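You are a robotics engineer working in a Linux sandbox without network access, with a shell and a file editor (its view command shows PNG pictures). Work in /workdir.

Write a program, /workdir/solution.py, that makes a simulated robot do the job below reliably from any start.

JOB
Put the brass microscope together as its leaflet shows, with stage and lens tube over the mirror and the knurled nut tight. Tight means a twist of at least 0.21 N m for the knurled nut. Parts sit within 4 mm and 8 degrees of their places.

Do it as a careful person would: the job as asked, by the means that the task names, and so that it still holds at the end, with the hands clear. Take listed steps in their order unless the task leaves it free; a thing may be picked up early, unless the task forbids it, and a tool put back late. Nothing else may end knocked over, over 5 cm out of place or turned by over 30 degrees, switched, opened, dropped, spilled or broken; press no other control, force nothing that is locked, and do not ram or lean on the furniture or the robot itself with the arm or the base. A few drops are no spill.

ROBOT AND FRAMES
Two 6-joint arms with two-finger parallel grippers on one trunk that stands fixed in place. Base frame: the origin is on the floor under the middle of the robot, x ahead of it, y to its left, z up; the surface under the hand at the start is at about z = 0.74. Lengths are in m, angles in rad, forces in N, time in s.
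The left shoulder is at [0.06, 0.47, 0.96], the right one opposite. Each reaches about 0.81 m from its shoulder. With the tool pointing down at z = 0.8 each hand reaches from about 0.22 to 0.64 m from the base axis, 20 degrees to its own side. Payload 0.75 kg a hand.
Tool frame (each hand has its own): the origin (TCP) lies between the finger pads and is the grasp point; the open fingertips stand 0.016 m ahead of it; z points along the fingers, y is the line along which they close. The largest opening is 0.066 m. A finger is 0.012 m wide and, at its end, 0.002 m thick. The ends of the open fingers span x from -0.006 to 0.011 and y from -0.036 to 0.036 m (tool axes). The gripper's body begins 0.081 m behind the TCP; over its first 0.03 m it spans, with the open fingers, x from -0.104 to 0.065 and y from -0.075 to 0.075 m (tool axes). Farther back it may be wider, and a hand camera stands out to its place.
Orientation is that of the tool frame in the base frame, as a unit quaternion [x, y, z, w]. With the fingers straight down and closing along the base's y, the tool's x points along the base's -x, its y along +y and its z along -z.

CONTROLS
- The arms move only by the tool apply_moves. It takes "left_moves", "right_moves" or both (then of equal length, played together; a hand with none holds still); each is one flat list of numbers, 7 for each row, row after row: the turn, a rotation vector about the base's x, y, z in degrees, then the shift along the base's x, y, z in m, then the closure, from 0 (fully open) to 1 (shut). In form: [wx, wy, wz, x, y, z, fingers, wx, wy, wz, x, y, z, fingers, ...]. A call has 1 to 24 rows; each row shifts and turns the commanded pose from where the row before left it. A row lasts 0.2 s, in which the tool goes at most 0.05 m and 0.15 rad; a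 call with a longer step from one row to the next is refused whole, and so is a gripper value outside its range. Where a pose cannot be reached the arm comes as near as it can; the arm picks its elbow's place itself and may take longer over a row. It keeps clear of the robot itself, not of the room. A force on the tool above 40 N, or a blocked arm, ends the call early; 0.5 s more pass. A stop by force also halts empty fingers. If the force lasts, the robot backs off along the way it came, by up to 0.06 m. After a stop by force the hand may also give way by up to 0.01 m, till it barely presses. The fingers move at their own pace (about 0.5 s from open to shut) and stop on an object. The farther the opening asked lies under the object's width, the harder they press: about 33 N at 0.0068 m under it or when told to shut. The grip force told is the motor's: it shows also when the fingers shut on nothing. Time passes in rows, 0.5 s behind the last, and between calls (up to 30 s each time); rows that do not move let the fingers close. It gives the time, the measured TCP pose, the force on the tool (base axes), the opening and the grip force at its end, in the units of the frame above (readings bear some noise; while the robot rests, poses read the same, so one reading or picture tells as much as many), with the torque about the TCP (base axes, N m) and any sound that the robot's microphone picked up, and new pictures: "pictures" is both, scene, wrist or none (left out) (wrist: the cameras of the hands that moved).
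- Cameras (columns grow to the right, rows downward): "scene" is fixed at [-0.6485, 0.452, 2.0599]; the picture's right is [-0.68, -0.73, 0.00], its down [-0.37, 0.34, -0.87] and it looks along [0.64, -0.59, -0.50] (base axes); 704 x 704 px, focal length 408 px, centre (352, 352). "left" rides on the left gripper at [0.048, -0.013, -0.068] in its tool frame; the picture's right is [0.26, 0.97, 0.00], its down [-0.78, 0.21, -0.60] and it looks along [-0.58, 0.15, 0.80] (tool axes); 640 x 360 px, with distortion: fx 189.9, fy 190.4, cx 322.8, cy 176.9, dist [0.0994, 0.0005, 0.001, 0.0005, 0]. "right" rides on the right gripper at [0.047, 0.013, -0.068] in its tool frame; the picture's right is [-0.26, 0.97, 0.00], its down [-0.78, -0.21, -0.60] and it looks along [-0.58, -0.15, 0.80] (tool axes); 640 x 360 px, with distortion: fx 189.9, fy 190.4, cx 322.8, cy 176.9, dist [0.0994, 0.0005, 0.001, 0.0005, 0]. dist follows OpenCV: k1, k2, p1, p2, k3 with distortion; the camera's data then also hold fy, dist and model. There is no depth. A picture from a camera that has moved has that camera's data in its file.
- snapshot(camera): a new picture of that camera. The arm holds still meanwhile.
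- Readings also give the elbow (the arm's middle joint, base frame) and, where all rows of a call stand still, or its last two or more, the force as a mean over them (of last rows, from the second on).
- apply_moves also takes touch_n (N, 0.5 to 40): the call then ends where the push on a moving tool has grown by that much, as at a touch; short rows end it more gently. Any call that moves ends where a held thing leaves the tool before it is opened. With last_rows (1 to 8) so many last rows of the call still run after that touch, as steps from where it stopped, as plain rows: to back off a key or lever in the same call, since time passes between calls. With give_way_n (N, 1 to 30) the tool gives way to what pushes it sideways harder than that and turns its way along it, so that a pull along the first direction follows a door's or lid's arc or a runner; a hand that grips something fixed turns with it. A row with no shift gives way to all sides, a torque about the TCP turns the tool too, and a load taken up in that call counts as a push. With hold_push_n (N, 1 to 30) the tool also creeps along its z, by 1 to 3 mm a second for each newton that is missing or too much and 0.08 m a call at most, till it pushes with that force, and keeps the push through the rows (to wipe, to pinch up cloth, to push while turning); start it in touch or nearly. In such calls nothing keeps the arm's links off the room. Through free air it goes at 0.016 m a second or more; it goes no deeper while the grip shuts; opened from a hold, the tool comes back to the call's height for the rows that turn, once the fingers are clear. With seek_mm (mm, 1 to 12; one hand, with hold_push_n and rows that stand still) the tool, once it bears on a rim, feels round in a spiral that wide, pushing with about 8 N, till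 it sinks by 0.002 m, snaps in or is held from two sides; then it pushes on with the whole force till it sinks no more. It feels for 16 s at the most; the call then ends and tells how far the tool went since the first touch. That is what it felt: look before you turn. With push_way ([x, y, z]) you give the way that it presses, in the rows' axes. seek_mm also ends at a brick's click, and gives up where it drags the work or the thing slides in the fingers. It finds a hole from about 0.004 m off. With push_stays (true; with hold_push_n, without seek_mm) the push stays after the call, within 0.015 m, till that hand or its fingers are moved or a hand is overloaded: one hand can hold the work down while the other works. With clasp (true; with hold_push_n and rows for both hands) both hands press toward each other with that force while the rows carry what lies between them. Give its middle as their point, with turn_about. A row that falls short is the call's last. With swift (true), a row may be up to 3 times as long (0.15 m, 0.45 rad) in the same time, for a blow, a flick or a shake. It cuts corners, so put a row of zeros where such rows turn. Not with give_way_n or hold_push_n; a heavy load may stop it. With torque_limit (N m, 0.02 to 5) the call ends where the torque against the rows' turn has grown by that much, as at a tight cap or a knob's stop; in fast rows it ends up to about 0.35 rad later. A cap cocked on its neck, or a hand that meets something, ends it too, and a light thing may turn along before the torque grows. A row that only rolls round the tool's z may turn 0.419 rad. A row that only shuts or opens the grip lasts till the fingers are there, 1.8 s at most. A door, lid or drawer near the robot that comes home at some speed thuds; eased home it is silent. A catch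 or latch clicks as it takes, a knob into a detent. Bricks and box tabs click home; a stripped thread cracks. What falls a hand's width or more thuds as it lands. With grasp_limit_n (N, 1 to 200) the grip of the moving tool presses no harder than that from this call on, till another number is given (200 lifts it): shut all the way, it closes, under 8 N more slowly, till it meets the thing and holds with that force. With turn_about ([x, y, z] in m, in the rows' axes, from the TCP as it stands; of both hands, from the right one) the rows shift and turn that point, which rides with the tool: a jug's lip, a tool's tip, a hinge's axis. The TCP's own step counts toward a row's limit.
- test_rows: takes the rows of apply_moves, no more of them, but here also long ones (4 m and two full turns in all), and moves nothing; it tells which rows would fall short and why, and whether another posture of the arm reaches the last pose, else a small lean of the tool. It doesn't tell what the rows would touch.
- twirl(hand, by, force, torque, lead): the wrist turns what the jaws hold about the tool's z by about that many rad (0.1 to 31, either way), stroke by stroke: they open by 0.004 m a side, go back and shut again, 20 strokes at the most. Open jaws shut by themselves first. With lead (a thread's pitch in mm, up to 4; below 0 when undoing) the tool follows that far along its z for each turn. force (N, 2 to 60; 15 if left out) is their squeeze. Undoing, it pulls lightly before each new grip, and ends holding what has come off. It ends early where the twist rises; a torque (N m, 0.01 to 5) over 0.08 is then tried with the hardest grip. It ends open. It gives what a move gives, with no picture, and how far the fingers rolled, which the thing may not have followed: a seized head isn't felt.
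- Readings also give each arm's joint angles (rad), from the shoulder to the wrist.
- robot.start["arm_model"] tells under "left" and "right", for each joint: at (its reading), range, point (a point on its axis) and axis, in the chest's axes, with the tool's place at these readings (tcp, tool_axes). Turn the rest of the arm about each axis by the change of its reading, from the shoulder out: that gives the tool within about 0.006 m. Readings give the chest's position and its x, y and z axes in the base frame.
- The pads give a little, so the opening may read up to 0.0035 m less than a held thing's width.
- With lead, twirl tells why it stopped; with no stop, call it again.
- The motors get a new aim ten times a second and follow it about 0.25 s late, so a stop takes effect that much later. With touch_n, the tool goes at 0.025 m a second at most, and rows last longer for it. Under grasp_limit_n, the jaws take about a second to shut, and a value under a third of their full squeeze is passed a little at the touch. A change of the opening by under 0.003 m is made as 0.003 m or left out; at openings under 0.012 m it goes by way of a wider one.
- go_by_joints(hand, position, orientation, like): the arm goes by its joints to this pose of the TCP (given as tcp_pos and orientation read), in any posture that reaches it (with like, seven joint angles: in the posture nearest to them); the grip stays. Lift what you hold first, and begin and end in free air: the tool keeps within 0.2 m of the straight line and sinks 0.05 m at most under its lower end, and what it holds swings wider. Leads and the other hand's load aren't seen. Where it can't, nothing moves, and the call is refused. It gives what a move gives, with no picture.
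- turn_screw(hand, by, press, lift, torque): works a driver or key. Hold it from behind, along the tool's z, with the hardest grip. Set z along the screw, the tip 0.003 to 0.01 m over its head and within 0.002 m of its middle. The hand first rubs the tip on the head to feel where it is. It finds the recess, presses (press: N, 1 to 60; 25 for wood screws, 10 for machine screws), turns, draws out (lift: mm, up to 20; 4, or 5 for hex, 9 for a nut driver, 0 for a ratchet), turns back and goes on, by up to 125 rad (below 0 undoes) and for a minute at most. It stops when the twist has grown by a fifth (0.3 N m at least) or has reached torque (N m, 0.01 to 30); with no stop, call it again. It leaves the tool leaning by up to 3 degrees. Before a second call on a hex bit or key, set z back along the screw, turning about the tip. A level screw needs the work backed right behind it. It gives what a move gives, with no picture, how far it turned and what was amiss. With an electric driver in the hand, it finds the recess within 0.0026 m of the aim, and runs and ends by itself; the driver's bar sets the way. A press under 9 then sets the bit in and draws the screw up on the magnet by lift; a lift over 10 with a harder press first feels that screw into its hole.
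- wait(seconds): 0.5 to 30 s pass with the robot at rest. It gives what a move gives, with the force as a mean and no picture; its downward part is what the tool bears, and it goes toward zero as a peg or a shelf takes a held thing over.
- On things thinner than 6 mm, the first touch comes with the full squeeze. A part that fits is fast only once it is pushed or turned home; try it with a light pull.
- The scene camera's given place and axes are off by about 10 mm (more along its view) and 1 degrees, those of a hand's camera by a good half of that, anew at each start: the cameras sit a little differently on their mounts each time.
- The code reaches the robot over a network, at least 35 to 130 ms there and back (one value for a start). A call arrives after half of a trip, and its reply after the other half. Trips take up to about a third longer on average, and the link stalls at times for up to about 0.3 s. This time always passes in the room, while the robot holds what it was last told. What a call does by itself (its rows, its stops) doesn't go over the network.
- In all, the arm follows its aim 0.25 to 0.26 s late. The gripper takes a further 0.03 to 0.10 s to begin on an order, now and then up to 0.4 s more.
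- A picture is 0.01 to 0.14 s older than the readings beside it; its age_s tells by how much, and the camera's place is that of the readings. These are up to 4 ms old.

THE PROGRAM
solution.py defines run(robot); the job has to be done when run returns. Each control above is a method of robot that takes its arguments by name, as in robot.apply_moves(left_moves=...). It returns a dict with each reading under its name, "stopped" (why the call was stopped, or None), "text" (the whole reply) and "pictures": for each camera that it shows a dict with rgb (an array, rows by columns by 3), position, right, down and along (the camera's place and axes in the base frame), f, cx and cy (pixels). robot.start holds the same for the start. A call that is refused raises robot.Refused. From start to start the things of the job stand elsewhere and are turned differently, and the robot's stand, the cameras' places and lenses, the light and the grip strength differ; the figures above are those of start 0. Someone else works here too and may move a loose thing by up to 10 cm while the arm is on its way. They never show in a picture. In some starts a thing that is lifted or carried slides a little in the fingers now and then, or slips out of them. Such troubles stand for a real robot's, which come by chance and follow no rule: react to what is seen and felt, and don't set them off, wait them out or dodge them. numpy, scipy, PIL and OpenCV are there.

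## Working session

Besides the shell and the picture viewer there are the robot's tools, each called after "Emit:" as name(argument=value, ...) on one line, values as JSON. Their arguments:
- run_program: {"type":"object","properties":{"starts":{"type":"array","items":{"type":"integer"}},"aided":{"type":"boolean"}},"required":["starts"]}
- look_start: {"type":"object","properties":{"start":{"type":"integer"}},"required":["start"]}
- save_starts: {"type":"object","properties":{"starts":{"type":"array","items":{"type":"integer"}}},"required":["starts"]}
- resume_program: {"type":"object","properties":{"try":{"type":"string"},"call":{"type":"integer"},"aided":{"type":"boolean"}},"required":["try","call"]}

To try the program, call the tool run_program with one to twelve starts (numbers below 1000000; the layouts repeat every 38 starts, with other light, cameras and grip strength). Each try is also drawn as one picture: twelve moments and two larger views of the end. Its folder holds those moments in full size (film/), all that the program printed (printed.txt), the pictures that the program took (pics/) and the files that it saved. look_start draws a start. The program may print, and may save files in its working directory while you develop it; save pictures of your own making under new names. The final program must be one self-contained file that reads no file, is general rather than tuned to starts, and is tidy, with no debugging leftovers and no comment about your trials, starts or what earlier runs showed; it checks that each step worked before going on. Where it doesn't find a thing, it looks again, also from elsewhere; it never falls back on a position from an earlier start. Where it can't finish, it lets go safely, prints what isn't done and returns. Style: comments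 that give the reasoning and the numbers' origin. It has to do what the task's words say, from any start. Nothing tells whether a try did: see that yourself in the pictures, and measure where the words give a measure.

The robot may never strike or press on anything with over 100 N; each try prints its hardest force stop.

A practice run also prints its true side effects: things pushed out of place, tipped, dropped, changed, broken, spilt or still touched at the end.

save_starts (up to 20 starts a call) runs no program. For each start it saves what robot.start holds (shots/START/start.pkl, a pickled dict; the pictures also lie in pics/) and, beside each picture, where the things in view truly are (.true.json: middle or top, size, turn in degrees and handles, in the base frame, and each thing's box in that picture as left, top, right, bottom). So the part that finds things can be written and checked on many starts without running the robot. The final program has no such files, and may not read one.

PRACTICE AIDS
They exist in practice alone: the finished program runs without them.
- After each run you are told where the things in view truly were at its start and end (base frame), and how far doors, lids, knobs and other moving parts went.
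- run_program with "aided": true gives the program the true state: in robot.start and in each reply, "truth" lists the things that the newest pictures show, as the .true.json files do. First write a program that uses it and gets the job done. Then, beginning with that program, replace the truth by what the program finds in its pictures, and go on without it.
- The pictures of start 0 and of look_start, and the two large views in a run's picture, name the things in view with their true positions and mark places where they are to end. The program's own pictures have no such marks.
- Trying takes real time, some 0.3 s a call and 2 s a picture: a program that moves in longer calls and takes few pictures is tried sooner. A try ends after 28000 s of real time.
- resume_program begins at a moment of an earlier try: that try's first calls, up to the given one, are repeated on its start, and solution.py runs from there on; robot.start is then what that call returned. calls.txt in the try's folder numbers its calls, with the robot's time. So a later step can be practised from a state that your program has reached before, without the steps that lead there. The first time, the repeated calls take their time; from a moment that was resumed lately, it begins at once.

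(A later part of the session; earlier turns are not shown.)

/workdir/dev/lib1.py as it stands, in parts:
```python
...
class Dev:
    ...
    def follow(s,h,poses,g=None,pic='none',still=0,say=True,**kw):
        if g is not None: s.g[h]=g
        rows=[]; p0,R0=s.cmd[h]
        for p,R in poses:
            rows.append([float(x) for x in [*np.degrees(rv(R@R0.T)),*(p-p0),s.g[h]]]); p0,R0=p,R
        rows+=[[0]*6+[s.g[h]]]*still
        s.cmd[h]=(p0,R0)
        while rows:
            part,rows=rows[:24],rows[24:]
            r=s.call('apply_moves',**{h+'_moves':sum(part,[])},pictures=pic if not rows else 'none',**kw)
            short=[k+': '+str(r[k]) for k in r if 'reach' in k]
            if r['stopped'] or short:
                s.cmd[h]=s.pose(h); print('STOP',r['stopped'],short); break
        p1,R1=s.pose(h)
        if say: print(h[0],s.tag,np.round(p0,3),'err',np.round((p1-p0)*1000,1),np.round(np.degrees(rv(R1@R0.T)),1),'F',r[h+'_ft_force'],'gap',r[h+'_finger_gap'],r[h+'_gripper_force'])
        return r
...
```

```bash
cd /workdir; cut -c1-220 runs/007_start2/printed.txt
```

```text
l  [0.3  0.32 1.  ] err [ 0.7 -0.9  5.5] [-0.3  0.   0.1] F [3.7, -2.8, 1.4] gap 0.066 0.0
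r  [ 0.28 -0.32  1.  ] err [1.3 1.4 6.7] [0.3 0.2 0.1] F [2.4, 2.2, 1.4] gap 0.066 0.0
r mirror [ 0.43  -0.136  0.84 ] err [-0.9 -1.3  7.8] [ 1.   0.3 -0.4] F [0.7, 0.8, 1.7] gap 0.066 0.2
r mirror [ 0.431 -0.135  0.832] err [-1.6 -2.2  6.7] [ 0.9  0.5 -0.4] F [-0.4, 0.6, 1.8] gap 0.066 0.1
r mirror [ 0.432 -0.134  0.833] err [-2.8 -3.1  4.1] [ 0.8  0.6 -0.4] F [-3.0, -3.6, -0.1] gap 0.066 0.1
r mirror [ 0.432 -0.134  0.793] err [-1.6 -1.9  6.2] [ 1.   0.4 -0.4] F [1.3, 0.4, 2.1] gap 0.066 0.1
r mirror [ 0.432 -0.134  0.793] err [-2.2 -2.7  4.2] [0.9 0.5 0.1] F [2.8, 2.5, 4.8] gap 0.0385 17.9
r mirror [ 0.3  -0.03  0.97] err [ 0.7 -1.9 -4.6] [-0.5  0.3  0.2] F [-0.6, -2.5, -1.6] gap 0.0385 17.6
l mirror [0.3   0.015 0.952] err [-2.7  4.3 -2.3] [ 0.3  1.2 -1. ] F [-3.0, 3.9, 0.3] gap 0.066 0.0
l mirror [0.3  0.   0.92] err [16.4 17.2  0. ] [0.4 1.5 1.5] F [-2.7, 18.9, 0.1] gap 0.066 0.0
STOP None ['right hand out of reach, approached as far as the arm can: row 2 (row 2: the arm would meet the other arm; short by 0.0 m and 0.087 rad)']
STOP None ['right hand out of reach, approached as far as the arm can: row 1 (row 1: the arm would meet the other arm; short by 0.002 m and 0.14 rad)']
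l mirror [0.3   0.01  0.935] err [-0.8  4.3  1.8] [ 0.5  0.4 -1.4] F [-2.0, 2.6, 0.4] gap 0.066 0.0
r mirror [ 0.432 -0.134  0.823] err [-16.4  12.9  12.4] [1.7 2.8 3. ] F [-0.4, 0.8, 2.2] gap 0.0382 17.7
r mirror [ 0.432 -0.134  0.793] err [-11.   17.   24.9] [2.9 1.4 3. ] F [0.1, 0.4, 14.3] gap 0.0382 17.3
r mirror [ 0.432 -0.134  0.793] err [-15.3  12.7  11. ] [1.8 2.6 3. ] F [-1.0, 0.6, 1.7] gap 0.066 0.1
r mirror [ 0.432 -0.134  0.853] err [-20.3   7.6  -6.6] [0.5 4.1 3.3] F [0.1, 0.5, -3.2] gap 0.066 0.1
r mirror [ 0.28 -0.32  1.  ] err [-15.9  15.2  13.5] [2.3 1.7 3.6] F [2.6, 2.1, 2.0] gap 0.066 0.0
l stage [0.326 0.271 0.801] err [-0.3  1.8  7.9] [-0.1 -1.3 -0.1] F [1.0, 0.2, 1.3] gap 0.066 0.0
l stage [0.327 0.269 0.793] err [-0.9  2.3  7.9] [-0.1 -1.3  0. ] F [0.7, 1.4, 2.4] gap 0.066 0.1
l stage [0.327 0.269 0.753] err [-0.7  1.6  8.2] [-0.1 -1.3  0. ] F [0.6, 0.0, 1.6] gap 0.066 0.1
l stage [0.327 0.269 0.753] err [-2.2  2.2  6.5] [ 0.2 -0.9 -0.1] F [1.4, 0.4, 2.0] gap 0.0 0.1
l stage [0.3  0.03 0.97] err [-1.3 -0.3 -0.4] [-0.1 -0.2  0.3] F [-3.8, 6.7, -0.7] gap 0.0 0.1
r stage [ 0.3   -0.015  0.952] err [-16.6   7.5   6.8] [-1.8  0.2  4.2] F [-3.4, -3.4, -0.3] gap 0.066 0.0
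STOP stopped in row 3 (right hand): the force on the tool passed its limit at 46 N (the readings are from after the stop) (hand on the other arm); the commanded pose is now the measured one []
r stage [0.3  0.   0.92] err [ 31.9 -50.6   3.2] [-2.5  1.5 -1.3] F [3.1, 3.2, -0.3] gap 0.066 0.1
r stage [ 0.3   -0.01   0.935] err [-3.5 -2.6  5. ] [ 0.1 -0.3 -0.5] F [-2.6, -2.9, 1.2] gap 0.066 0.1
l stage [0.327 0.269 0.783] err [38.9 33.4  8.7] [0.5 1.7 3.2] F [1.4, -1.3, 1.9] gap 0.0 0.1
l stage [0.327 0.269 0.753] err [39.  33.5  5.3] [0.5 1.7 3.4] F [2.0, 0.1, 2.7] gap 0.0 0.2
l stage [0.327 0.269 0.753] err [37.9 34.6  4.4] [0.8 1.8 3.2] F [-0.9, 1.0, 1.6] gap 0.0655 0.1
l stage [0.327 0.269 0.813] err [32.2 35.4 -3.2] [1.4 2.8 3.1] F [-1.0, 0.6, -2.4] gap 0.0655 0.1
l stage [0.3  0.32 1.  ] err [38.3 31.6  1.2] [1.6 1.7 3.2] F [4.4, -2.1, 0.5] gap 0.0655 0.1
l column [0.398 0.198 0.813] err [40.8 34.8  4.1] [1.6 1.  3.1] F [0.0, -0.3, 1.7] gap 0.0655 0.0
l column [0.357 0.163 0.809] err [37.7 35.5 -4.7] [2.4 1.9 3. ] F [4.8, -3.8, -3.0] gap 0.0655 0.1
l column [0.36  0.163 0.818] err [32.7 38.  -8.6] [2.9 2.5 3. ] F [-0.4, -0.1, -3.2] gap 0.0655 0.1
l column [0.36  0.163 0.778] err [38.3 33.5  4.4] [1.6 0.9 3. ] F [0.0, -1.1, 2.3] gap 0.0655 0.2
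l column [0.36  0.165 0.769] err [37.9 32.7  5.8] [1.6 0.9 3. ] F [1.0, -1.6, 1.9] gap 0.0655 0.0
l column [0.36  0.165 0.767] err [36.9 32.5  4.2] [1.7 1.1 3. ] F [0.0, 0.2, 2.1] gap 0.0655 0.0
l column [0.36  0.165 0.767] err [36.3 32.4  3.4] [1.6 1.3 3.1] F [1.0, -0.9, 3.9] gap 0.0226 19.4
l column [0.3  0.03 0.97] err [37.5 35.8 -0.9] [2.4 1.5 3. ] F [-4.5, 6.1, -3.2] gap 0.0226 19.6
r column [ 0.3   -0.015  0.952] err [-4.2 -4.7  4.2] [ 0.2  0.  -0.1] F [-2.0, -3.6, 0.4] gap 0.066 0.1
r column [0.3  0.   0.92] err [ 13.4 -14.6   2.8] [ 0.1  0.2 -2.1] F [-3.2, -18.7, -0.9] gap 0.066 0.1
r column [ 0.3   -0.01   0.935] err [-1.5 -1.8  6.7] [ 0.3 -0.4 -0.3] F [-2.3, -3.5, 1.3] gap 0.066 0.1
l column [0.36  0.165 0.797] err [37.3 33.   5.5] [1.5 1.1 3.4] F [1.2, -0.9, 2.2] gap 0.0226 19.7
l column [0.36  0.165 0.767] err [37.1 33.8  4.6] [1.5 1.  3.3] F [0.7, -0.5, 1.3] gap 0.0226 19.6
l column [0.36  0.165 0.767] err [37.3 34.2  4.3] [1.7 1.  3.2] F [0.7, 0.4, 1.0] gap 0.066 0.0
l column [0.36  0.165 0.827] err [32.8 37.4 -9.3] [2.8 2.3 3.1] F [-0.1, -0.3, -2.6] gap 0.066 0.1
l column [0.3  0.32 1.  ] err [40.1 32.7  1.7] [1.7 1.7 3.2] F [4.5, -2.0, 0.7] gap 0.066 0.1
l arm [0.494 0.241 0.804] err [37.6 33.2  0.8] [1.4 0.  2.9] F [0.8, -0.9, 2.2] gap 0.066 0.0
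l arm [0.456 0.208 0.803] err [ 34.9  35.5 -11.1] [2.3 1.2 2.9] F [6.3, -3.0, -1.6] gap 0.066 0.0
l arm [0.459 0.206 0.815] err [ 31.3  38.2 -14.3] [2.6 1.7 3.1] F [0.7, 0.3, -3.3] gap 0.066 0.0
l arm [0.459 0.206 0.775] err [37.4 35.1  2.7] [ 1.5 -0.   3. ] F [1.1, -0.2, 2.1] gap 0.066 0.0
l arm [0.456 0.206 0.761] err [37.8 36.   2.9] [ 1.5 -0.   3.1] F [0.8, -0.2, 0.9] gap 0.066 0.1
l arm [0.456 0.206 0.761] err [37.3 36.1  1.8] [1.6 0.1 3. ] F [0.4, -0.9, 4.4] gap 0.0255 19.0
l arm [0.3  0.03 0.97] err [40.4 34.8 -7.9] [2.6 1.5 2.6] F [3.6, -2.8, -0.9] gap 0.0255 19.2
r arm [ 0.3   -0.015  0.952] err [-4.4 -4.2  3.6] [ 0.4  0.1 -0.1] F [-1.9, -4.0, -0.4] gap 0.066 0.1
r arm [0.3  0.   0.92] err [ 17.4 -19.1   3. ] [-0.5  0.  -2. ] F [-6.3, -22.8, -0.7] gap 0.066 0.2
r arm [ 0.3   -0.01   0.935] err [-1.9 -0.6  6. ] [ 0.4 -0.1 -0.5] F [-2.8, -3.5, 2.9] gap 0.066 0.0
l arm [0.456 0.206 0.791] err [37.  36.   2.9] [1.5 0.4 3. ] F [1.1, 1.3, -2.0] gap 0.0255 19.1
l arm [0.456 0.206 0.761] err [36.5 35.9  3. ] [1.6 0.3 3.2] F [-0.6, 1.2, 2.4] gap 0.0255 19.5
l arm [0.456 0.206 0.761] err [37.1 35.4  2.1] [1.5 0.2 3.2] F [-1.5, 0.6, 2.0] gap 0.0655 0.2
l arm [0.456 0.206 0.821] err [ 31.   38.5 -12.7] [2.5 1.8 3.3] F [0.3, 0.3, -2.4] gap 0.0655 0.1
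l arm [0.3  0.32 1.  ] err [39.1 30.2  0.4] [1.7 1.6 2.5] F [4.1, -2.2, 1.1] gap 0.0655 0.0
l nut [0.26  0.086 0.801] err [39.2 33.2  3.9] [1.8 0.7 3.1] F [0.2, -1.2, 2.4] gap 0.0655 0.1
l nut [0.221 0.053 0.797] err [37.1 37.8  1.1] [2.3 0.9 3. ] F [-1.5, 4.3, 1.7] gap 0.0655 0.1
l nut [0.223 0.048 0.8  ] err [37.  38.1  1.1] [2.3 0.9 3. ] F [-1.8, 4.9, 1.0] gap 0.0655 0.0
l nut [0.223 0.048 0.76 ] err [38.8 35.4  4.5] [1.8 0.7 3. ] F [-0.2, 0.1, 1.8] gap 0.0655 0.1
l nut [0.221 0.051 0.757] err [39.6 34.8  5. ] [1.7 0.7 3.1] F [0.6, -0.7, 1.2] gap 0.0655 0.0
l nut [0.221 0.051 0.757] err [39.4 35.2  4.6] [1.7 0.7 3.1] F [1.6, -1.9, 6.5] gap 0.0283 19.1
STOP stopped in row 4 (left hand): the held thing left the tool; the commanded pose is now the measured one []
l nut [0.3  0.03 0.97] err [-1.8 -0.9 -2.1] [ 0.2  0.2 -0.2] F [-3.3, 5.1, -2.1] gap 0.0 11.4
r nut [ 0.3   -0.015  0.952] err [-5.1 -2.9  1.3] [ 0.1 -0.1 -0. ] F [-3.5, -3.8, 0.4] gap 0.066 0.1
STOP None ['right hand out of reach, approached as far as the arm can: row 3 (row 3: the arm would meet the other arm; short by 0.003 m and 0.0 rad)']
r nut [0.3  0.   0.92] err [ 32.7 -33.    0.2] [-0.6 -0.4 -4.4] F [-3.2, -33.8, 0.3] gap 0.066 0.0
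STOP None ['left hand out of reach, approached as far as the arm can: row 1 (row 1: the arm would meet the other arm; short by 0.0 m and 0.14 rad)']
STOP None ['left hand out of reach, approached as far as the arm can: row 1 (row 1: the arm would meet the other arm; short by 0.042 m and 0.07 rad)']
r nut [ 0.3   -0.01   0.935] err [-33.6  28.1   4. ] [ 0.6 -3.7  2.2] F [-2.0, -3.1, 2.5] gap 0.066 0.1
STOP None ["left hand out of reach, approached as far as the arm can: row 4 (row 4: the arm would meet the robot's body; short by 0.021 m and 0.0 rad)"]
l nut [0.221 0.051 0.787] err [-36.5 -29.3  63.8] [-2.3  1.6 -3.3] F [0.3, -0.6, 1.5] gap 0.0 11.5
STOP None ["left hand out of reach, approached as far as the arm can: row 1 (row 1: the arm would meet the robot's body; short by 0.01 m and 0.0 rad)"]
l nut [0.221 0.051 0.757] err [-36.6 -29.3  93.6] [0. 0. 0.] F [-0.3, -0.5, 2.7] gap 0.0 11.1
l nut [0.185 0.021 0.85 ] err [ 0.2  0.7 -1.2] [ 0.2 -0.   0.1] F [0.6, -0.2, 0.9] gap 0.066 0.1
l nut [0.221 0.051 0.817] err [-0.6  0.4 -0. ] [ 0.3 -0.   0.2] F [-1.0, -0.3, 2.6] gap 0.066 0.0
l nut [0.3  0.32 1.  ] err [-2.7 -2.6 -1.8] [-0.1  0.7 -0.2] F [3.0, -2.9, 0.5] gap 0.066 0.1
r tube [ 0.323 -0.162  0.88 ] err [-33.1  28.2   9.3] [ 1.4 -1.3  4.2] F [0.9, -0.1, 2.2] gap 0.066 0.1
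r tube [ 0.356 -0.19   0.871] err [-36.1  29.8   9.2] [ 1.4 -1.3  4.2] F [0.6, 0.2, 2.2] gap 0.066 0.0
r tube [ 0.359 -0.192  0.871] err [-37.7  29.6   7.6] [ 1.  -1.   4.4] F [-2.5, -1.5, -0.5] gap 0.066 0.1
r tube [ 0.359 -0.192  0.831] err [-35.7  30.8  10.4] [ 1.4 -1.3  4.5] F [-0.6, 0.9, 2.9] gap 0.066 0.0
r tube [ 0.359 -0.193  0.83 ] err [-35.4  31.3   9.7] [ 1.4 -1.3  4.5] F [0.9, 0.7, 2.8] gap 0.066 0.0
r tube [ 0.359 -0.193  0.83 ] err [-36.2  29.8   8.6] [ 1.4 -1.   4.5] F [0.1, -0.8, 4.2] gap 0.0234 17.7
r tube [ 0.3  -0.03  0.97] err [-33.7  27.8   1.3] [ 0.3 -0.9  4.4] F [-2.4, -6.3, -3.0] gap 0.0234 17.7
l tube [0.3   0.015 0.952] err [-2.9  6.4 -6.3] [ 1.4  0.9 -0.6] F [-2.7, 4.7, 0.0] gap 0.066 0.2
STOP stopped in row 3 (left hand): the arm was blocked (hand on the other arm); the commanded pose is now the measured one []
l tube [0.3  0.   0.92] err [62.1 48.6 -3.7] [ 0.9  2.  10. ] F [2.9, -2.3, 0.6] gap 0.066 0.1
l tube [0.3   0.01  0.935] err [-1.7  3.6  4. ] [-0.3 -0.2  0.2] F [-3.0, 3.1, 1.2] gap 0.066 0.0
r tube [ 0.359 -0.193  0.86 ] err [ 30.1 -11.3   9.6] [-0.9 -0.2 -7.6] F [-0.8, 0.6, 0.9] gap 0.0234 17.6
r tube [ 0.359 -0.193  0.83 ] err [ 29.6 -12.   10.7] [-0.8 -0.6 -7.5] F [-0.6, -0.7, 6.7] gap 0.0234 17.9
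r tube [ 0.359 -0.193  0.83 ] err [ 29.6 -12.2   8.5] [-0.9 -0.5 -7.2] F [-0.9, -0.2, 1.8] gap 0.066 0.0
r tube [ 0.359 -0.193  0.89 ] err [ 26.5 -15.   -3. ] [-1.8  0.7 -7.6] F [0.5, 0.1, -1.7] gap 0.066 0.0
r tube [ 0.28 -0.32  1.  ] err [31.5 -9.6  8.2] [-0.9  0.  -7.7] F [3.1, 2.6, 1.5] gap 0.066 0.1
l foot [0.458 0.085 0.92 ] err [ 1.5  2.6 -7.8] [ 1.9  0.3 -0.3] F [7.6, -6.9, -0.3] gap 0.066 0.1
l foot [0.456 0.082 0.928] err [ 1.   3.3 -7.8] [ 2.1  0.3 -0.3] F [-2.3, 3.3, -2.5] gap 0.066 0.1
l foot [0.456 0.082 0.878] err [1.2 3.3 1.2] [ 1.3 -0.5 -0.3] F [2.9, -3.2, 1.1] gap 0.066 0.0
l foot [0.457 0.082 0.869] err [1.8 2.8 6.2] [ 1.  -0.8 -0.3] F [1.1, -0.3, 1.4] gap 0.066 0.1
l foot [0.456 0.082 0.864] err [1.9 2.7 5.8] [ 1.  -0.8 -0.3] F [-0.1, -0.6, 2.7] gap 0.066 0.1
l foot [0.456 0.082 0.864] err [1.1 2.2 3.6] [ 1.1 -0.9 -0.1] F [-2.8, 3.9, -0.2] gap 0.012 32.8
l foot [0.456 0.082 0.874] err [ 0.3  3.8 -5.2] [ 1.8 -0.5 -0.1] F [-2.5, 2.6, -6.5] gap 0.0117 32.6
{'name': 'microscope foot', 'centre': [0.412, 0.087, 0.816], 'size': [0.1, 0.135, 0.149], 'yaw': -90.0, 'tilt': 1, 'foot_top_z': [0.74, 0.891]}
l foot [0.456 0.082 0.884] err [ -2.9   6.3 -14. ] [2.9 0.6 0. ] F [-4.8, 4.7, -10.5] gap 0.0117 33.1
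{'name': 'microscope foot', 'centre': [0.409, 0.09, 0.816], 'size': [0.1, 0.135, 0.149], 'yaw': -91.0, 'tilt': 2, 'foot_top_z': [0.74, 0.893]}
l foot [0.456 0.082 0.894] err [ -4.5   6.7 -17.9] [ 3.4  1.1 -0.2] F [-8.9, 8.7, -14.5] gap 0.0117 32.8
{'name': 'microscope foot', 'centre': [0.41, 0.091, 0.819], 'size': [0.1, 0.135, 0.149], 'yaw': -91.0, 'tilt': 5, 'foot_top_z': [0.739, 0.899]}
l foot [0.456 0.082 0.904] err [ -4.    6.4 -20.5] [ 3.6  1.3 -0.2] F [-4.2, 5.9, -15.0] gap 0.0117 33.0
{'name': 'microscope foot', 'centre': [0.414, 0.091, 0.824], 'size': [0.1, 0.135, 0.149], 'yaw': -91.0, 'tilt': 9, 'foot_top_z': [0.74, 0.908]}
l foot [0.456 0.082 0.914] err [ -4.6   6.6 -23.6] [ 3.8  1.5 -0.2] F [-5.0, 4.6, -16.4] gap 0.0117 33.6
{'name': 'microscope foot', 'centre': [0.414, 0.092, 0.831], 'size': [0.1, 0.135, 0.149], 'yaw': -92.0, 'tilt': 9, 'foot_top_z': [0.747, 0.915]}
l foot [0.396 0.112 0.914] err [ -2.4   5.  -28. ] [ 4.1  1.7 -0.3] F [11.2, -10.1, -15.0] gap 0.0117 32.8
{'name': 'microscope foot', 'centre': [0.36, 0.12, 0.825], 'size': [0.1, 0.135, 0.149], 'yaw': -91.0, 'tilt': 12, 'foot_top_z': [0.738, 0.911]}
l foot [0.396 0.112 0.904] err [ -0.5   6.1 -19. ] [ 3.6  1.  -0.2] F [9.1, -7.7, -11.5] gap 0.0117 33.1
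{'name': 'microscope foot', 'centre': [0.361, 0.12, 0.824], 'size': [0.1, 0.135, 0.149], 'yaw': -91.0, 'tilt': 11, 'foot_top_z': [0.738, 0.91]}
l foot [0.396 0.112 0.894] err [  3.8   6.  -11.7] [2.7 0.  0. ] F [10.4, -7.3, -6.6] gap 0.0117 32.8
{'name': 'microscope foot', 'centre': [0.364, 0.12, 0.822], 'size': [0.1, 0.135, 0.149], 'yaw': -91.0, 'tilt': 9, 'foot_top_z': [0.739, 0.906]}
l foot [0.396 0.112 0.884] err [ 6.9  5.5 -3.9] [ 2.1 -0.8  0. ] F [8.9, -5.8, -4.0] gap 0.012 32.8
{'name': 'microscope foot', 'centre': [0.366, 0.12, 0.821], 'size': [0.1, 0.135, 0.149], 'yaw': -91.0, 'tilt': 7, 'foot_top_z': [0.739, 0.903]}
l foot [0.396 0.112 0.874] err [11.3  5.4  3.2] [ 1.3 -1.8  0.2] F [10.0, -5.4, 0.0] gap 0.012 33.2
{'name': 'microscope foot', 'centre': [0.369, 0.12, 0.819], 'size': [0.1, 0.135, 0.149], 'yaw': -92.0, 'tilt': 5, 'foot_top_z': [0.739, 0.899]}
l foot [0.396 0.112 0.864] err [14.7  5.6 10.4] [ 0.7 -2.6  0.3] F [9.8, -4.4, 2.2] gap 0.012 32.5
{'name': 'microscope foot', 'centre': [0.371, 0.12, 0.818], 'size': [0.1, 0.135, 0.149], 'yaw': -92.0, 'tilt': 3, 'foot_top_z': [0.739, 0.896]}
l foot [0.396 0.112 0.864] err [0.9 0.4 6.1] [ 0.9 -1.1 -0.5] F [-0.1, 0.4, 0.9] gap 0.066 0.1
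l foot [0.396 0.112 0.944] err [ -1.4   1.  -10.6] [ 2.4  0.2 -0.5] F [0.5, -0.6, -3.4] gap 0.066 0.0
```

```bash
cd /workdir; cat > dev/logpics.py <<'E'
import sys,pickle,cv2,numpy as np,re
# usage: logpics.py run out cols scale tagregex [crop x0 y0 x1 y1]
run,out,cols,scale,pat=sys.argv[1],sys.argv[2],int(sys.argv[3]),float(sys.argv[4]),sys.argv[5]
crop=[int(a) for a in sys.argv[6:10]]
L=pickle.load(open(f'runs/{run}/log.pkl','rb')); ims=[]
for i,e in enumerate(L):
    for c,p in e[2].get('pictures',{}).items():
        name=f'{i} {c} {e[3]}'
        if c!='scene' and re.search(pat,name):
            im=p['rgb'][...,::-1].copy()
            if crop: im=im[crop[1]:crop[3],crop[0]:crop[2]]
            im=cv2.resize(im,None,fx=scale,fy=scale,interpolation=cv2.INTER_CUBIC if scale>=1 else cv2.INTER_AREA)
            cv2.putText(im,name,(3,14),0,0.5,(0,255,0),1); ims.append(im)
h,w=ims[0].shape[:2]; rows=(len(ims)+cols-1)//cols
M=np.zeros((rows*h,cols*w,3),np.uint8)
for k,i in enumerate(ims): M[k//cols*h:k//cols*h+h,k%cols*w:k%cols*w+w]=i
cv2.imwrite(out,M); print(len(ims))
E
python3 dev/logpics.py 007_start2 /tmp/m.png 4 0.78 'mirror|stage'; python3 dev/logpics.py 007_start2 /tmp/m2.png 4 0.78 'column|arm'; python3 dev/logpics.py 007_start2 /tmp/m3.png 4 0.78 'nut|tube|foot'
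```

```text
21
19
24
```

View /tmp/m.png

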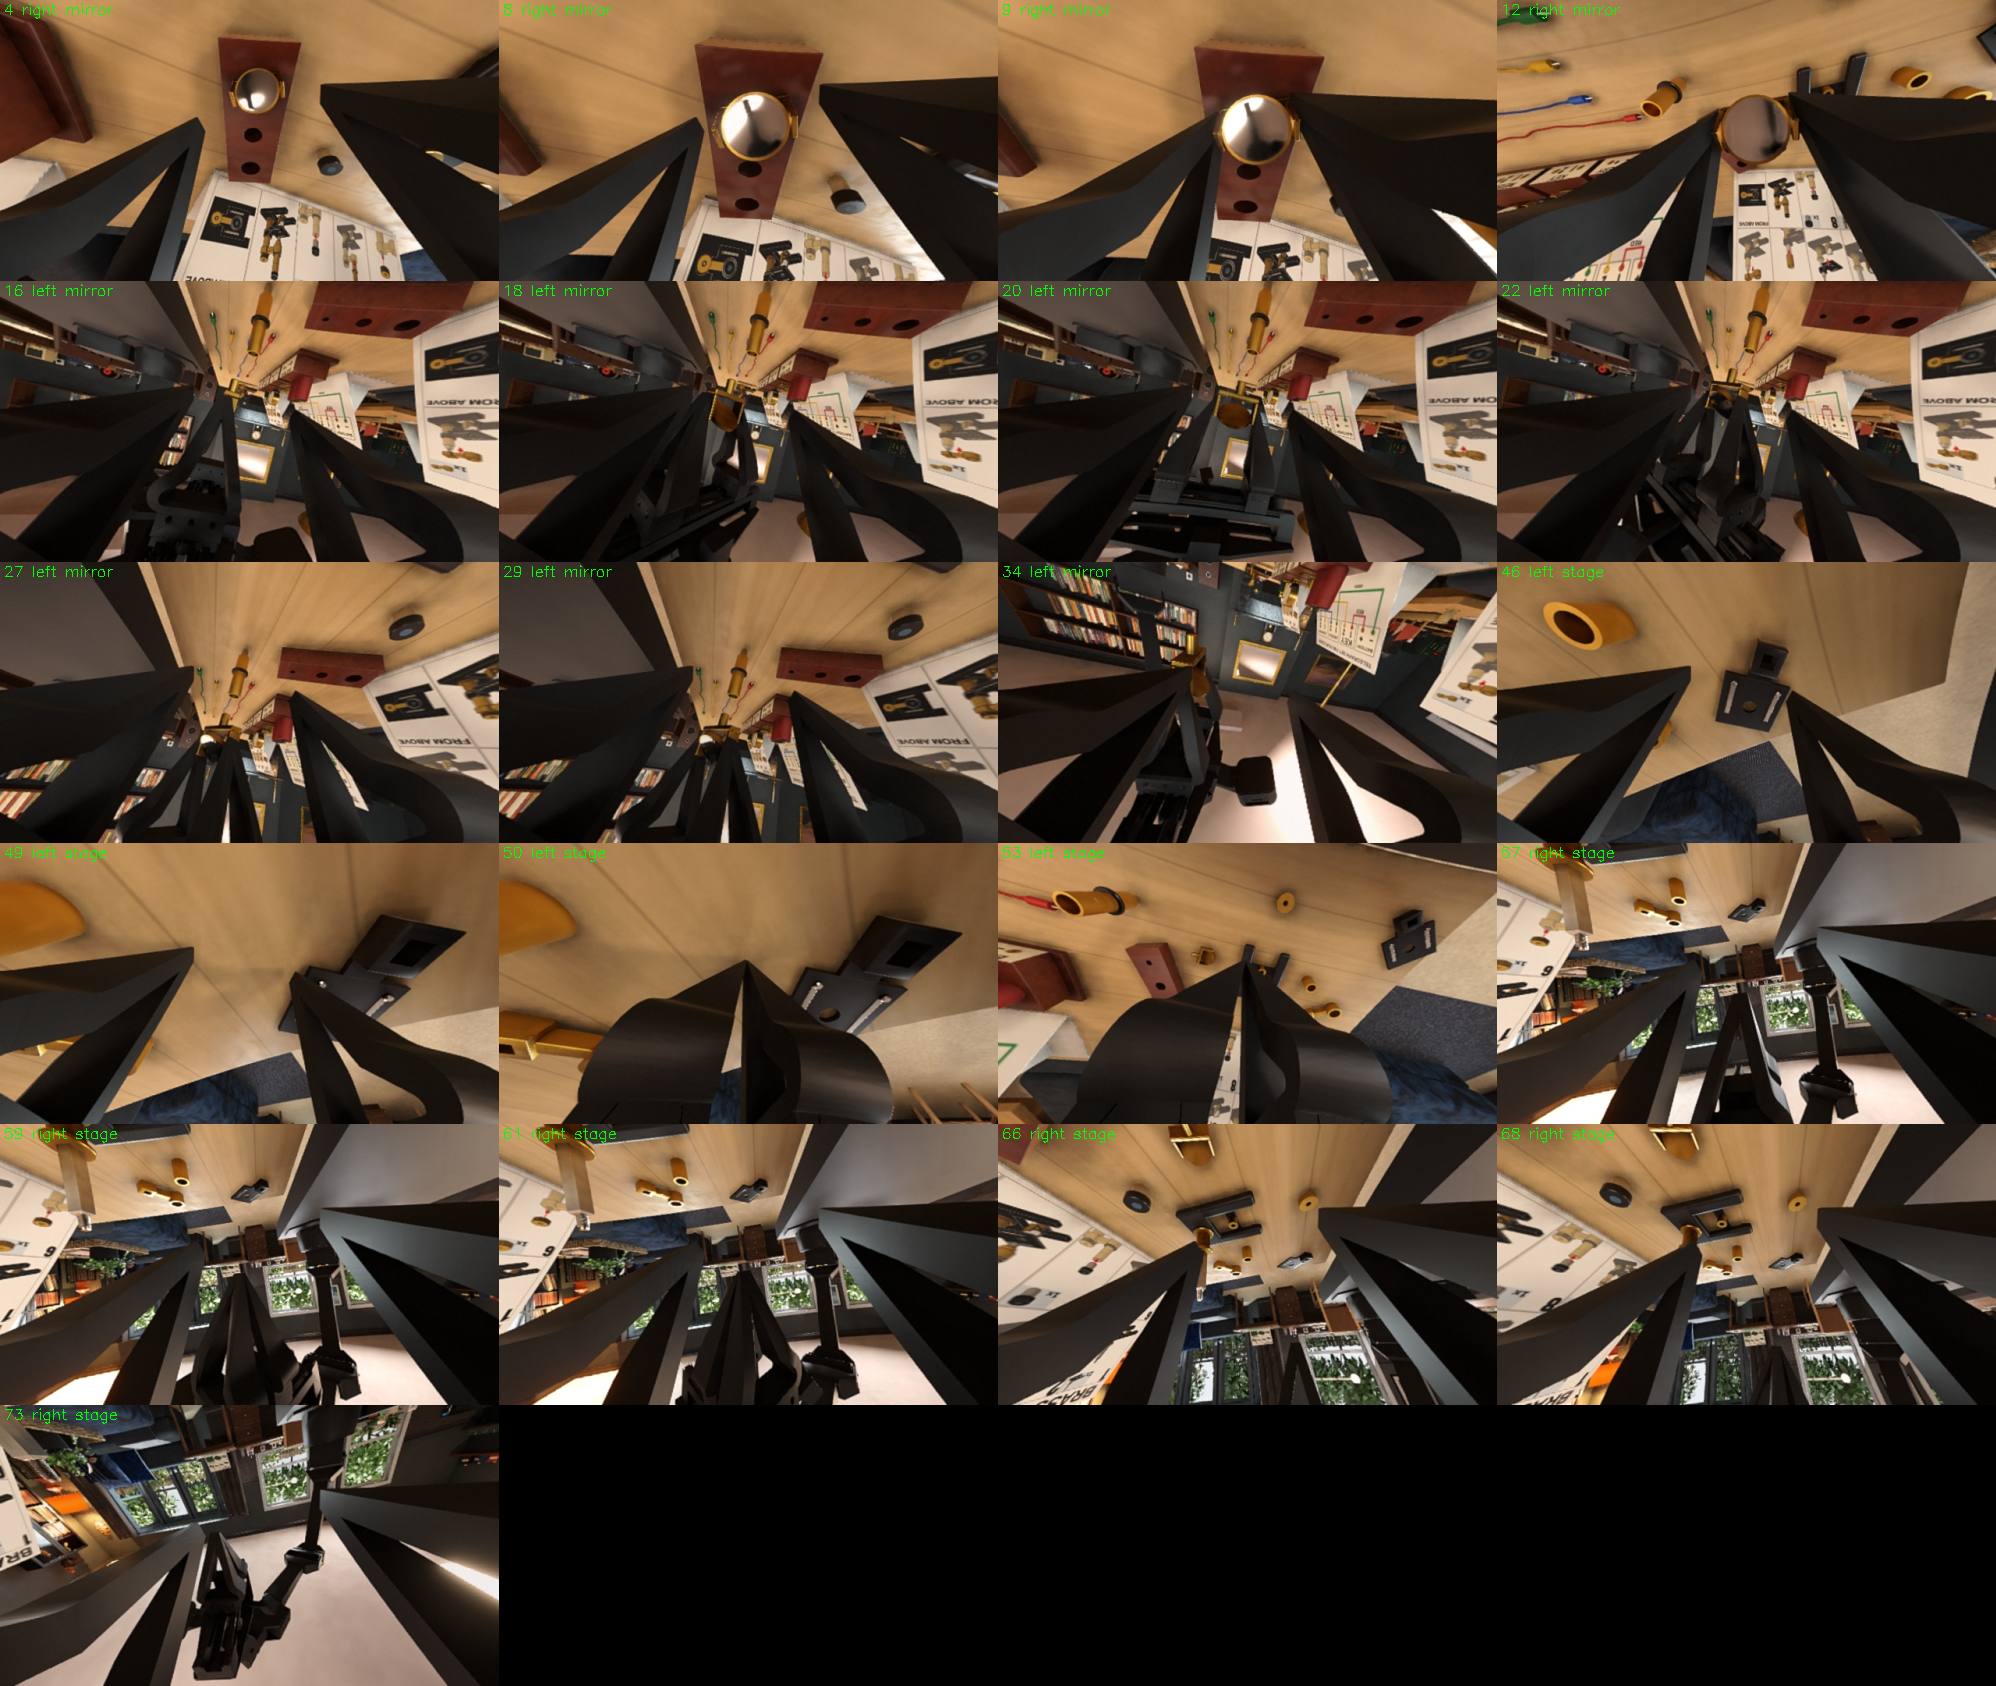

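View /tmp/m2.png

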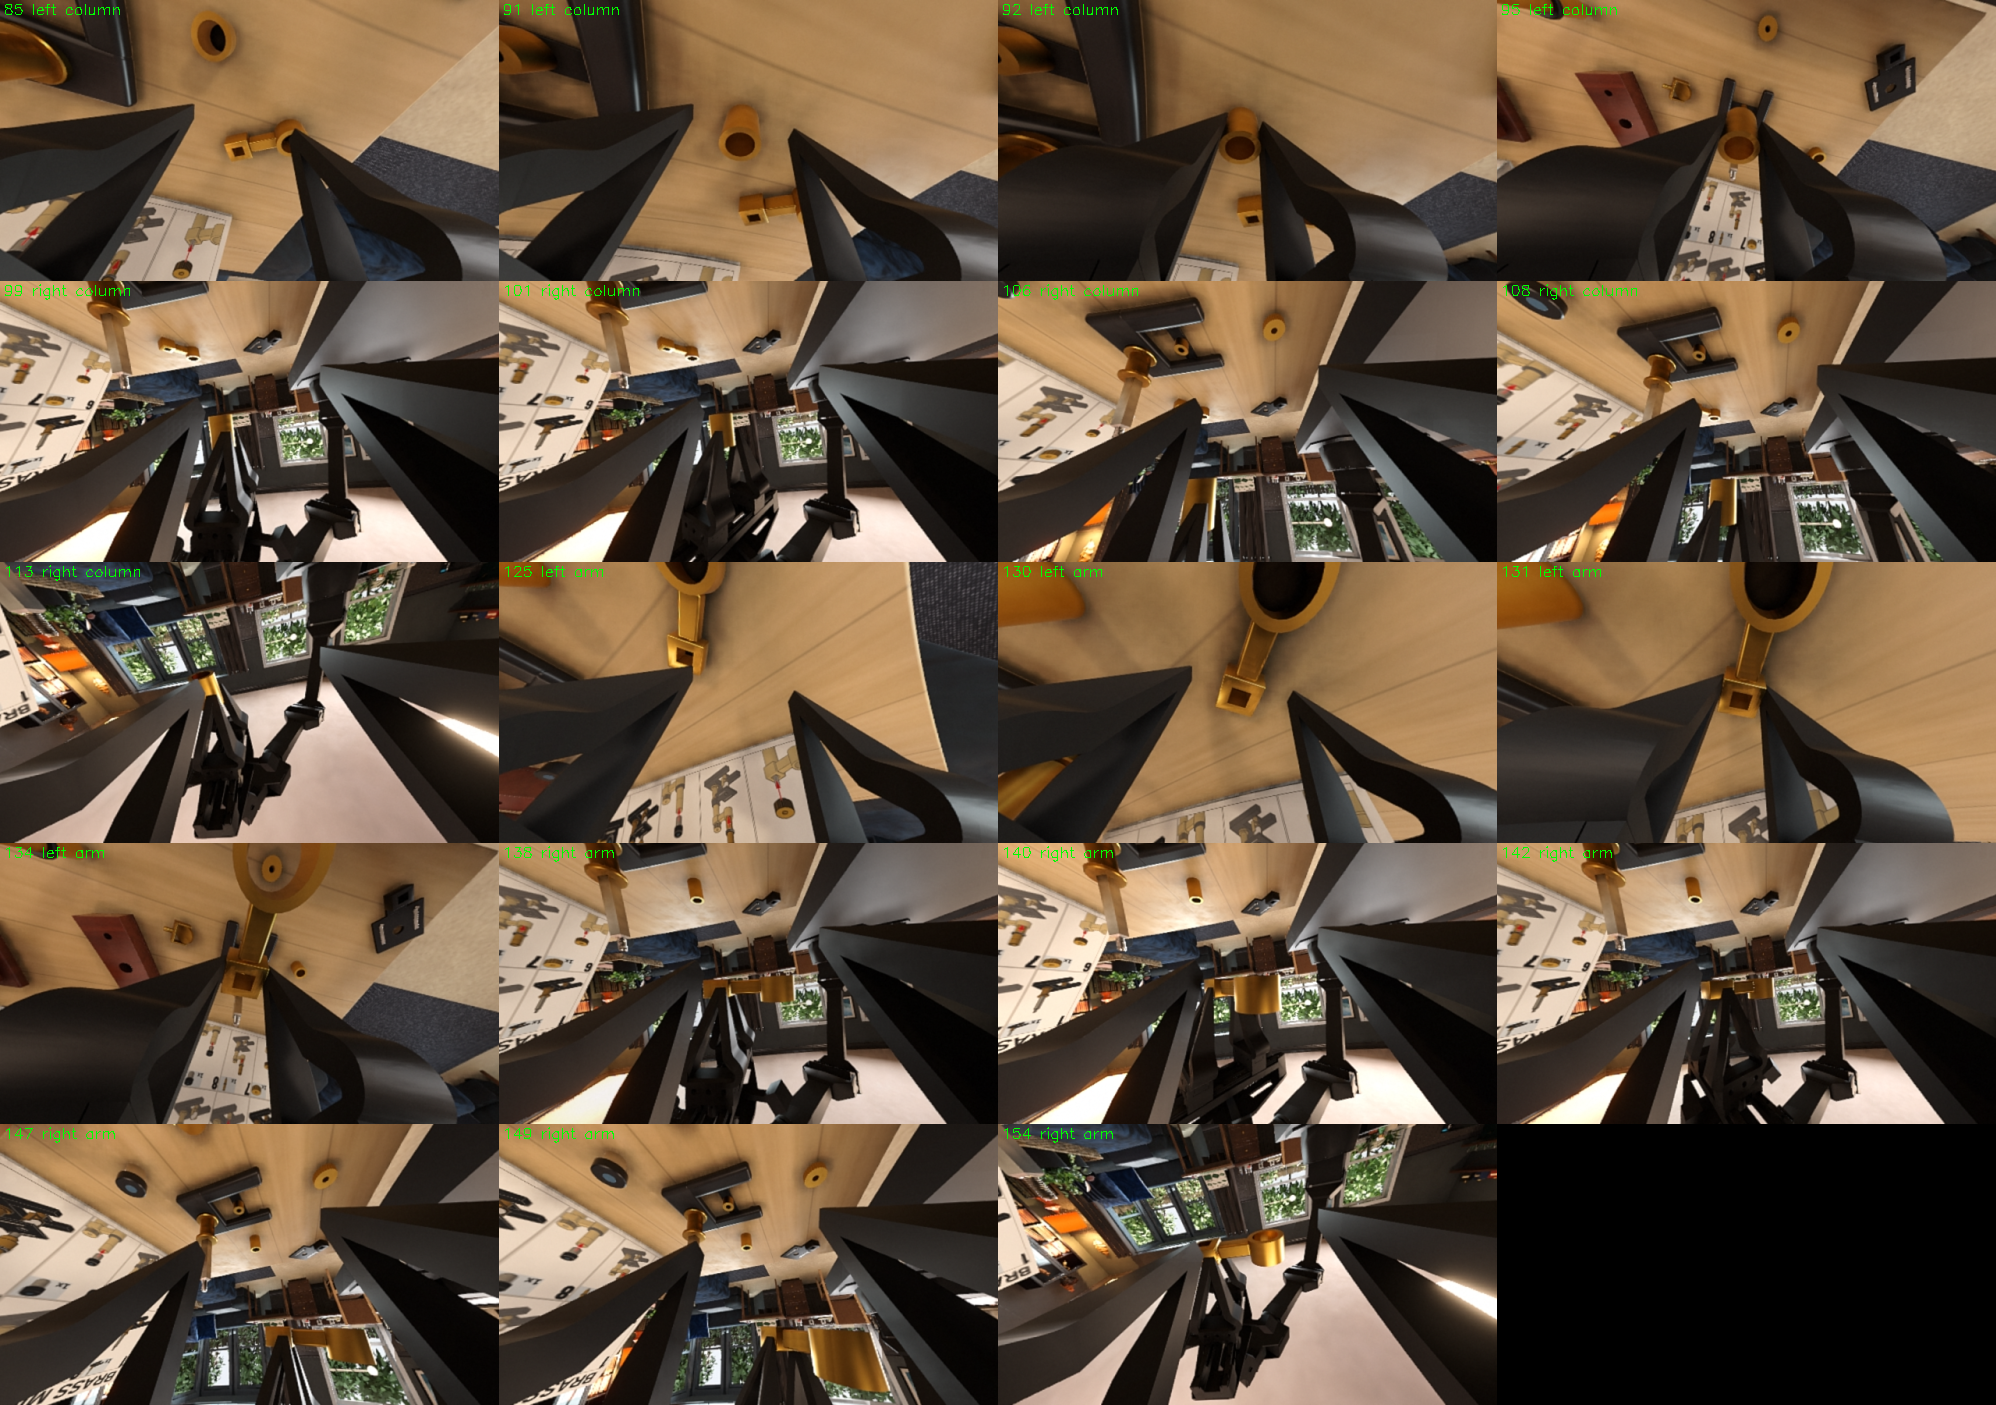

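View /tmp/m3.png

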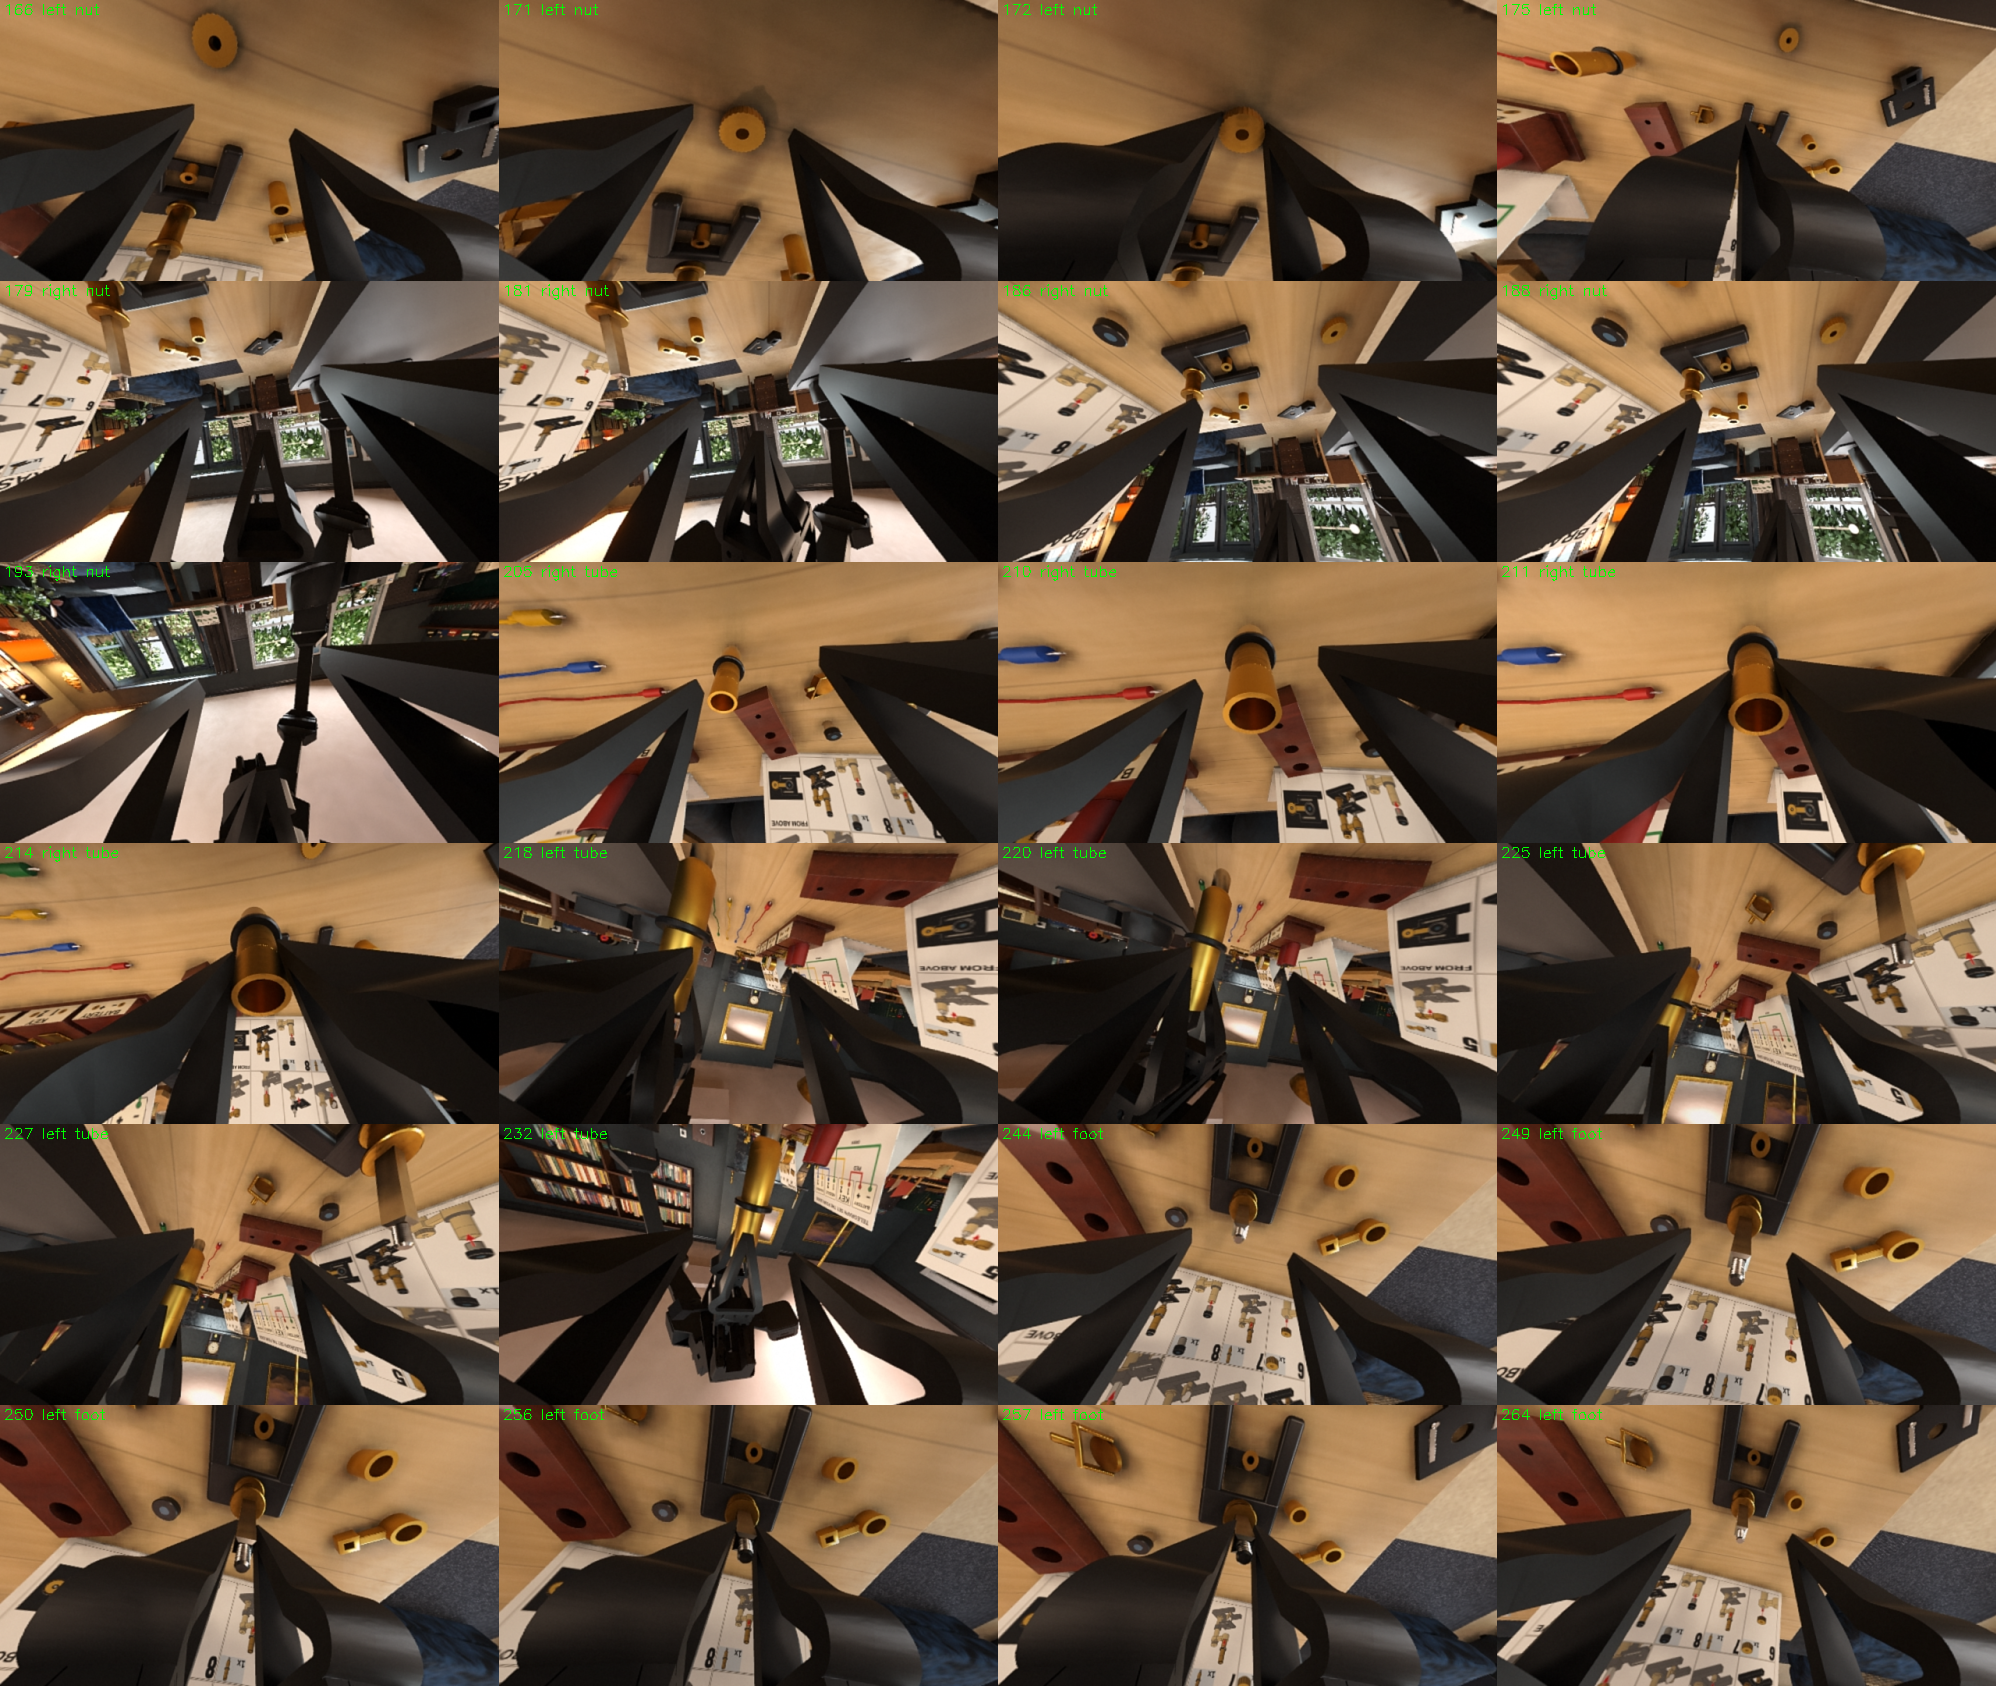

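```bash
cd /workdir; cat > dev/crops.py <<'E'
import sys,pickle,cv2,numpy as np
# usage: crops.py out cols size  run:idx:cam:cx:cy:half ...
out,cols,size=sys.argv[1],int(sys.argv[2]),int(sys.argv[3]); C={}; ims=[]
for a in sys.argv[4:]:
    run,i,c,x,y,h=a.split(':'); x,y,h=int(x),int(y),int(h)
    if run not in C:
        import glob
        C[run]=pickle.load(open(glob.glob(f'runs/{run}*/log.pkl')[0],'rb'))
    im=C[run][int(i)][2]['pictures'][{'l':'left','r':'right'}[c]]['rgb'][...,::-1]
    im=cv2.copyMakeBorder(np.ascontiguousarray(im),200,200,200,200,0)[200+y-h:200+y+h,200+x-h:200+x+h]
    im=(255*(im/255.)**0.7).astype(np.uint8)
    im=cv2.resize(im,(size,size),interpolation=cv2.INTER_CUBIC); cv2.putText(im,a,(3,14),0,0.5,(0,255,0),1); ims.append(im)
rows=(len(ims)+cols-1)//cols; M=np.zeros((rows*size,cols*size,3),np.uint8)
for k,i in enumerate(ims): M[k//cols*size:k//cols*size+size,k%cols*size:k%cols*size+size]=i
cv2.imwrite(out,M)
E
python3 dev/crops.py /tmp/m.png 4 480 007:249:l:310:160:60 007:57:r:95:75:75 007:225:l:510:85:85 007:227:l:505:95:75 007:20:l:305:150:50 007:16:l:305:150:50 007:8:r:325:160:60 007:257:l:110:60:60 007:220:l:275:100:80 007:232:l:330:70:70 007:138:r:320:185:70 007:154:r:315:165:70 007:106:r:200:80:95 007:171:l:312:170:45 007:8:r:448:245:40 007:130:l:330:110:100
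```

```text
(no output)
```

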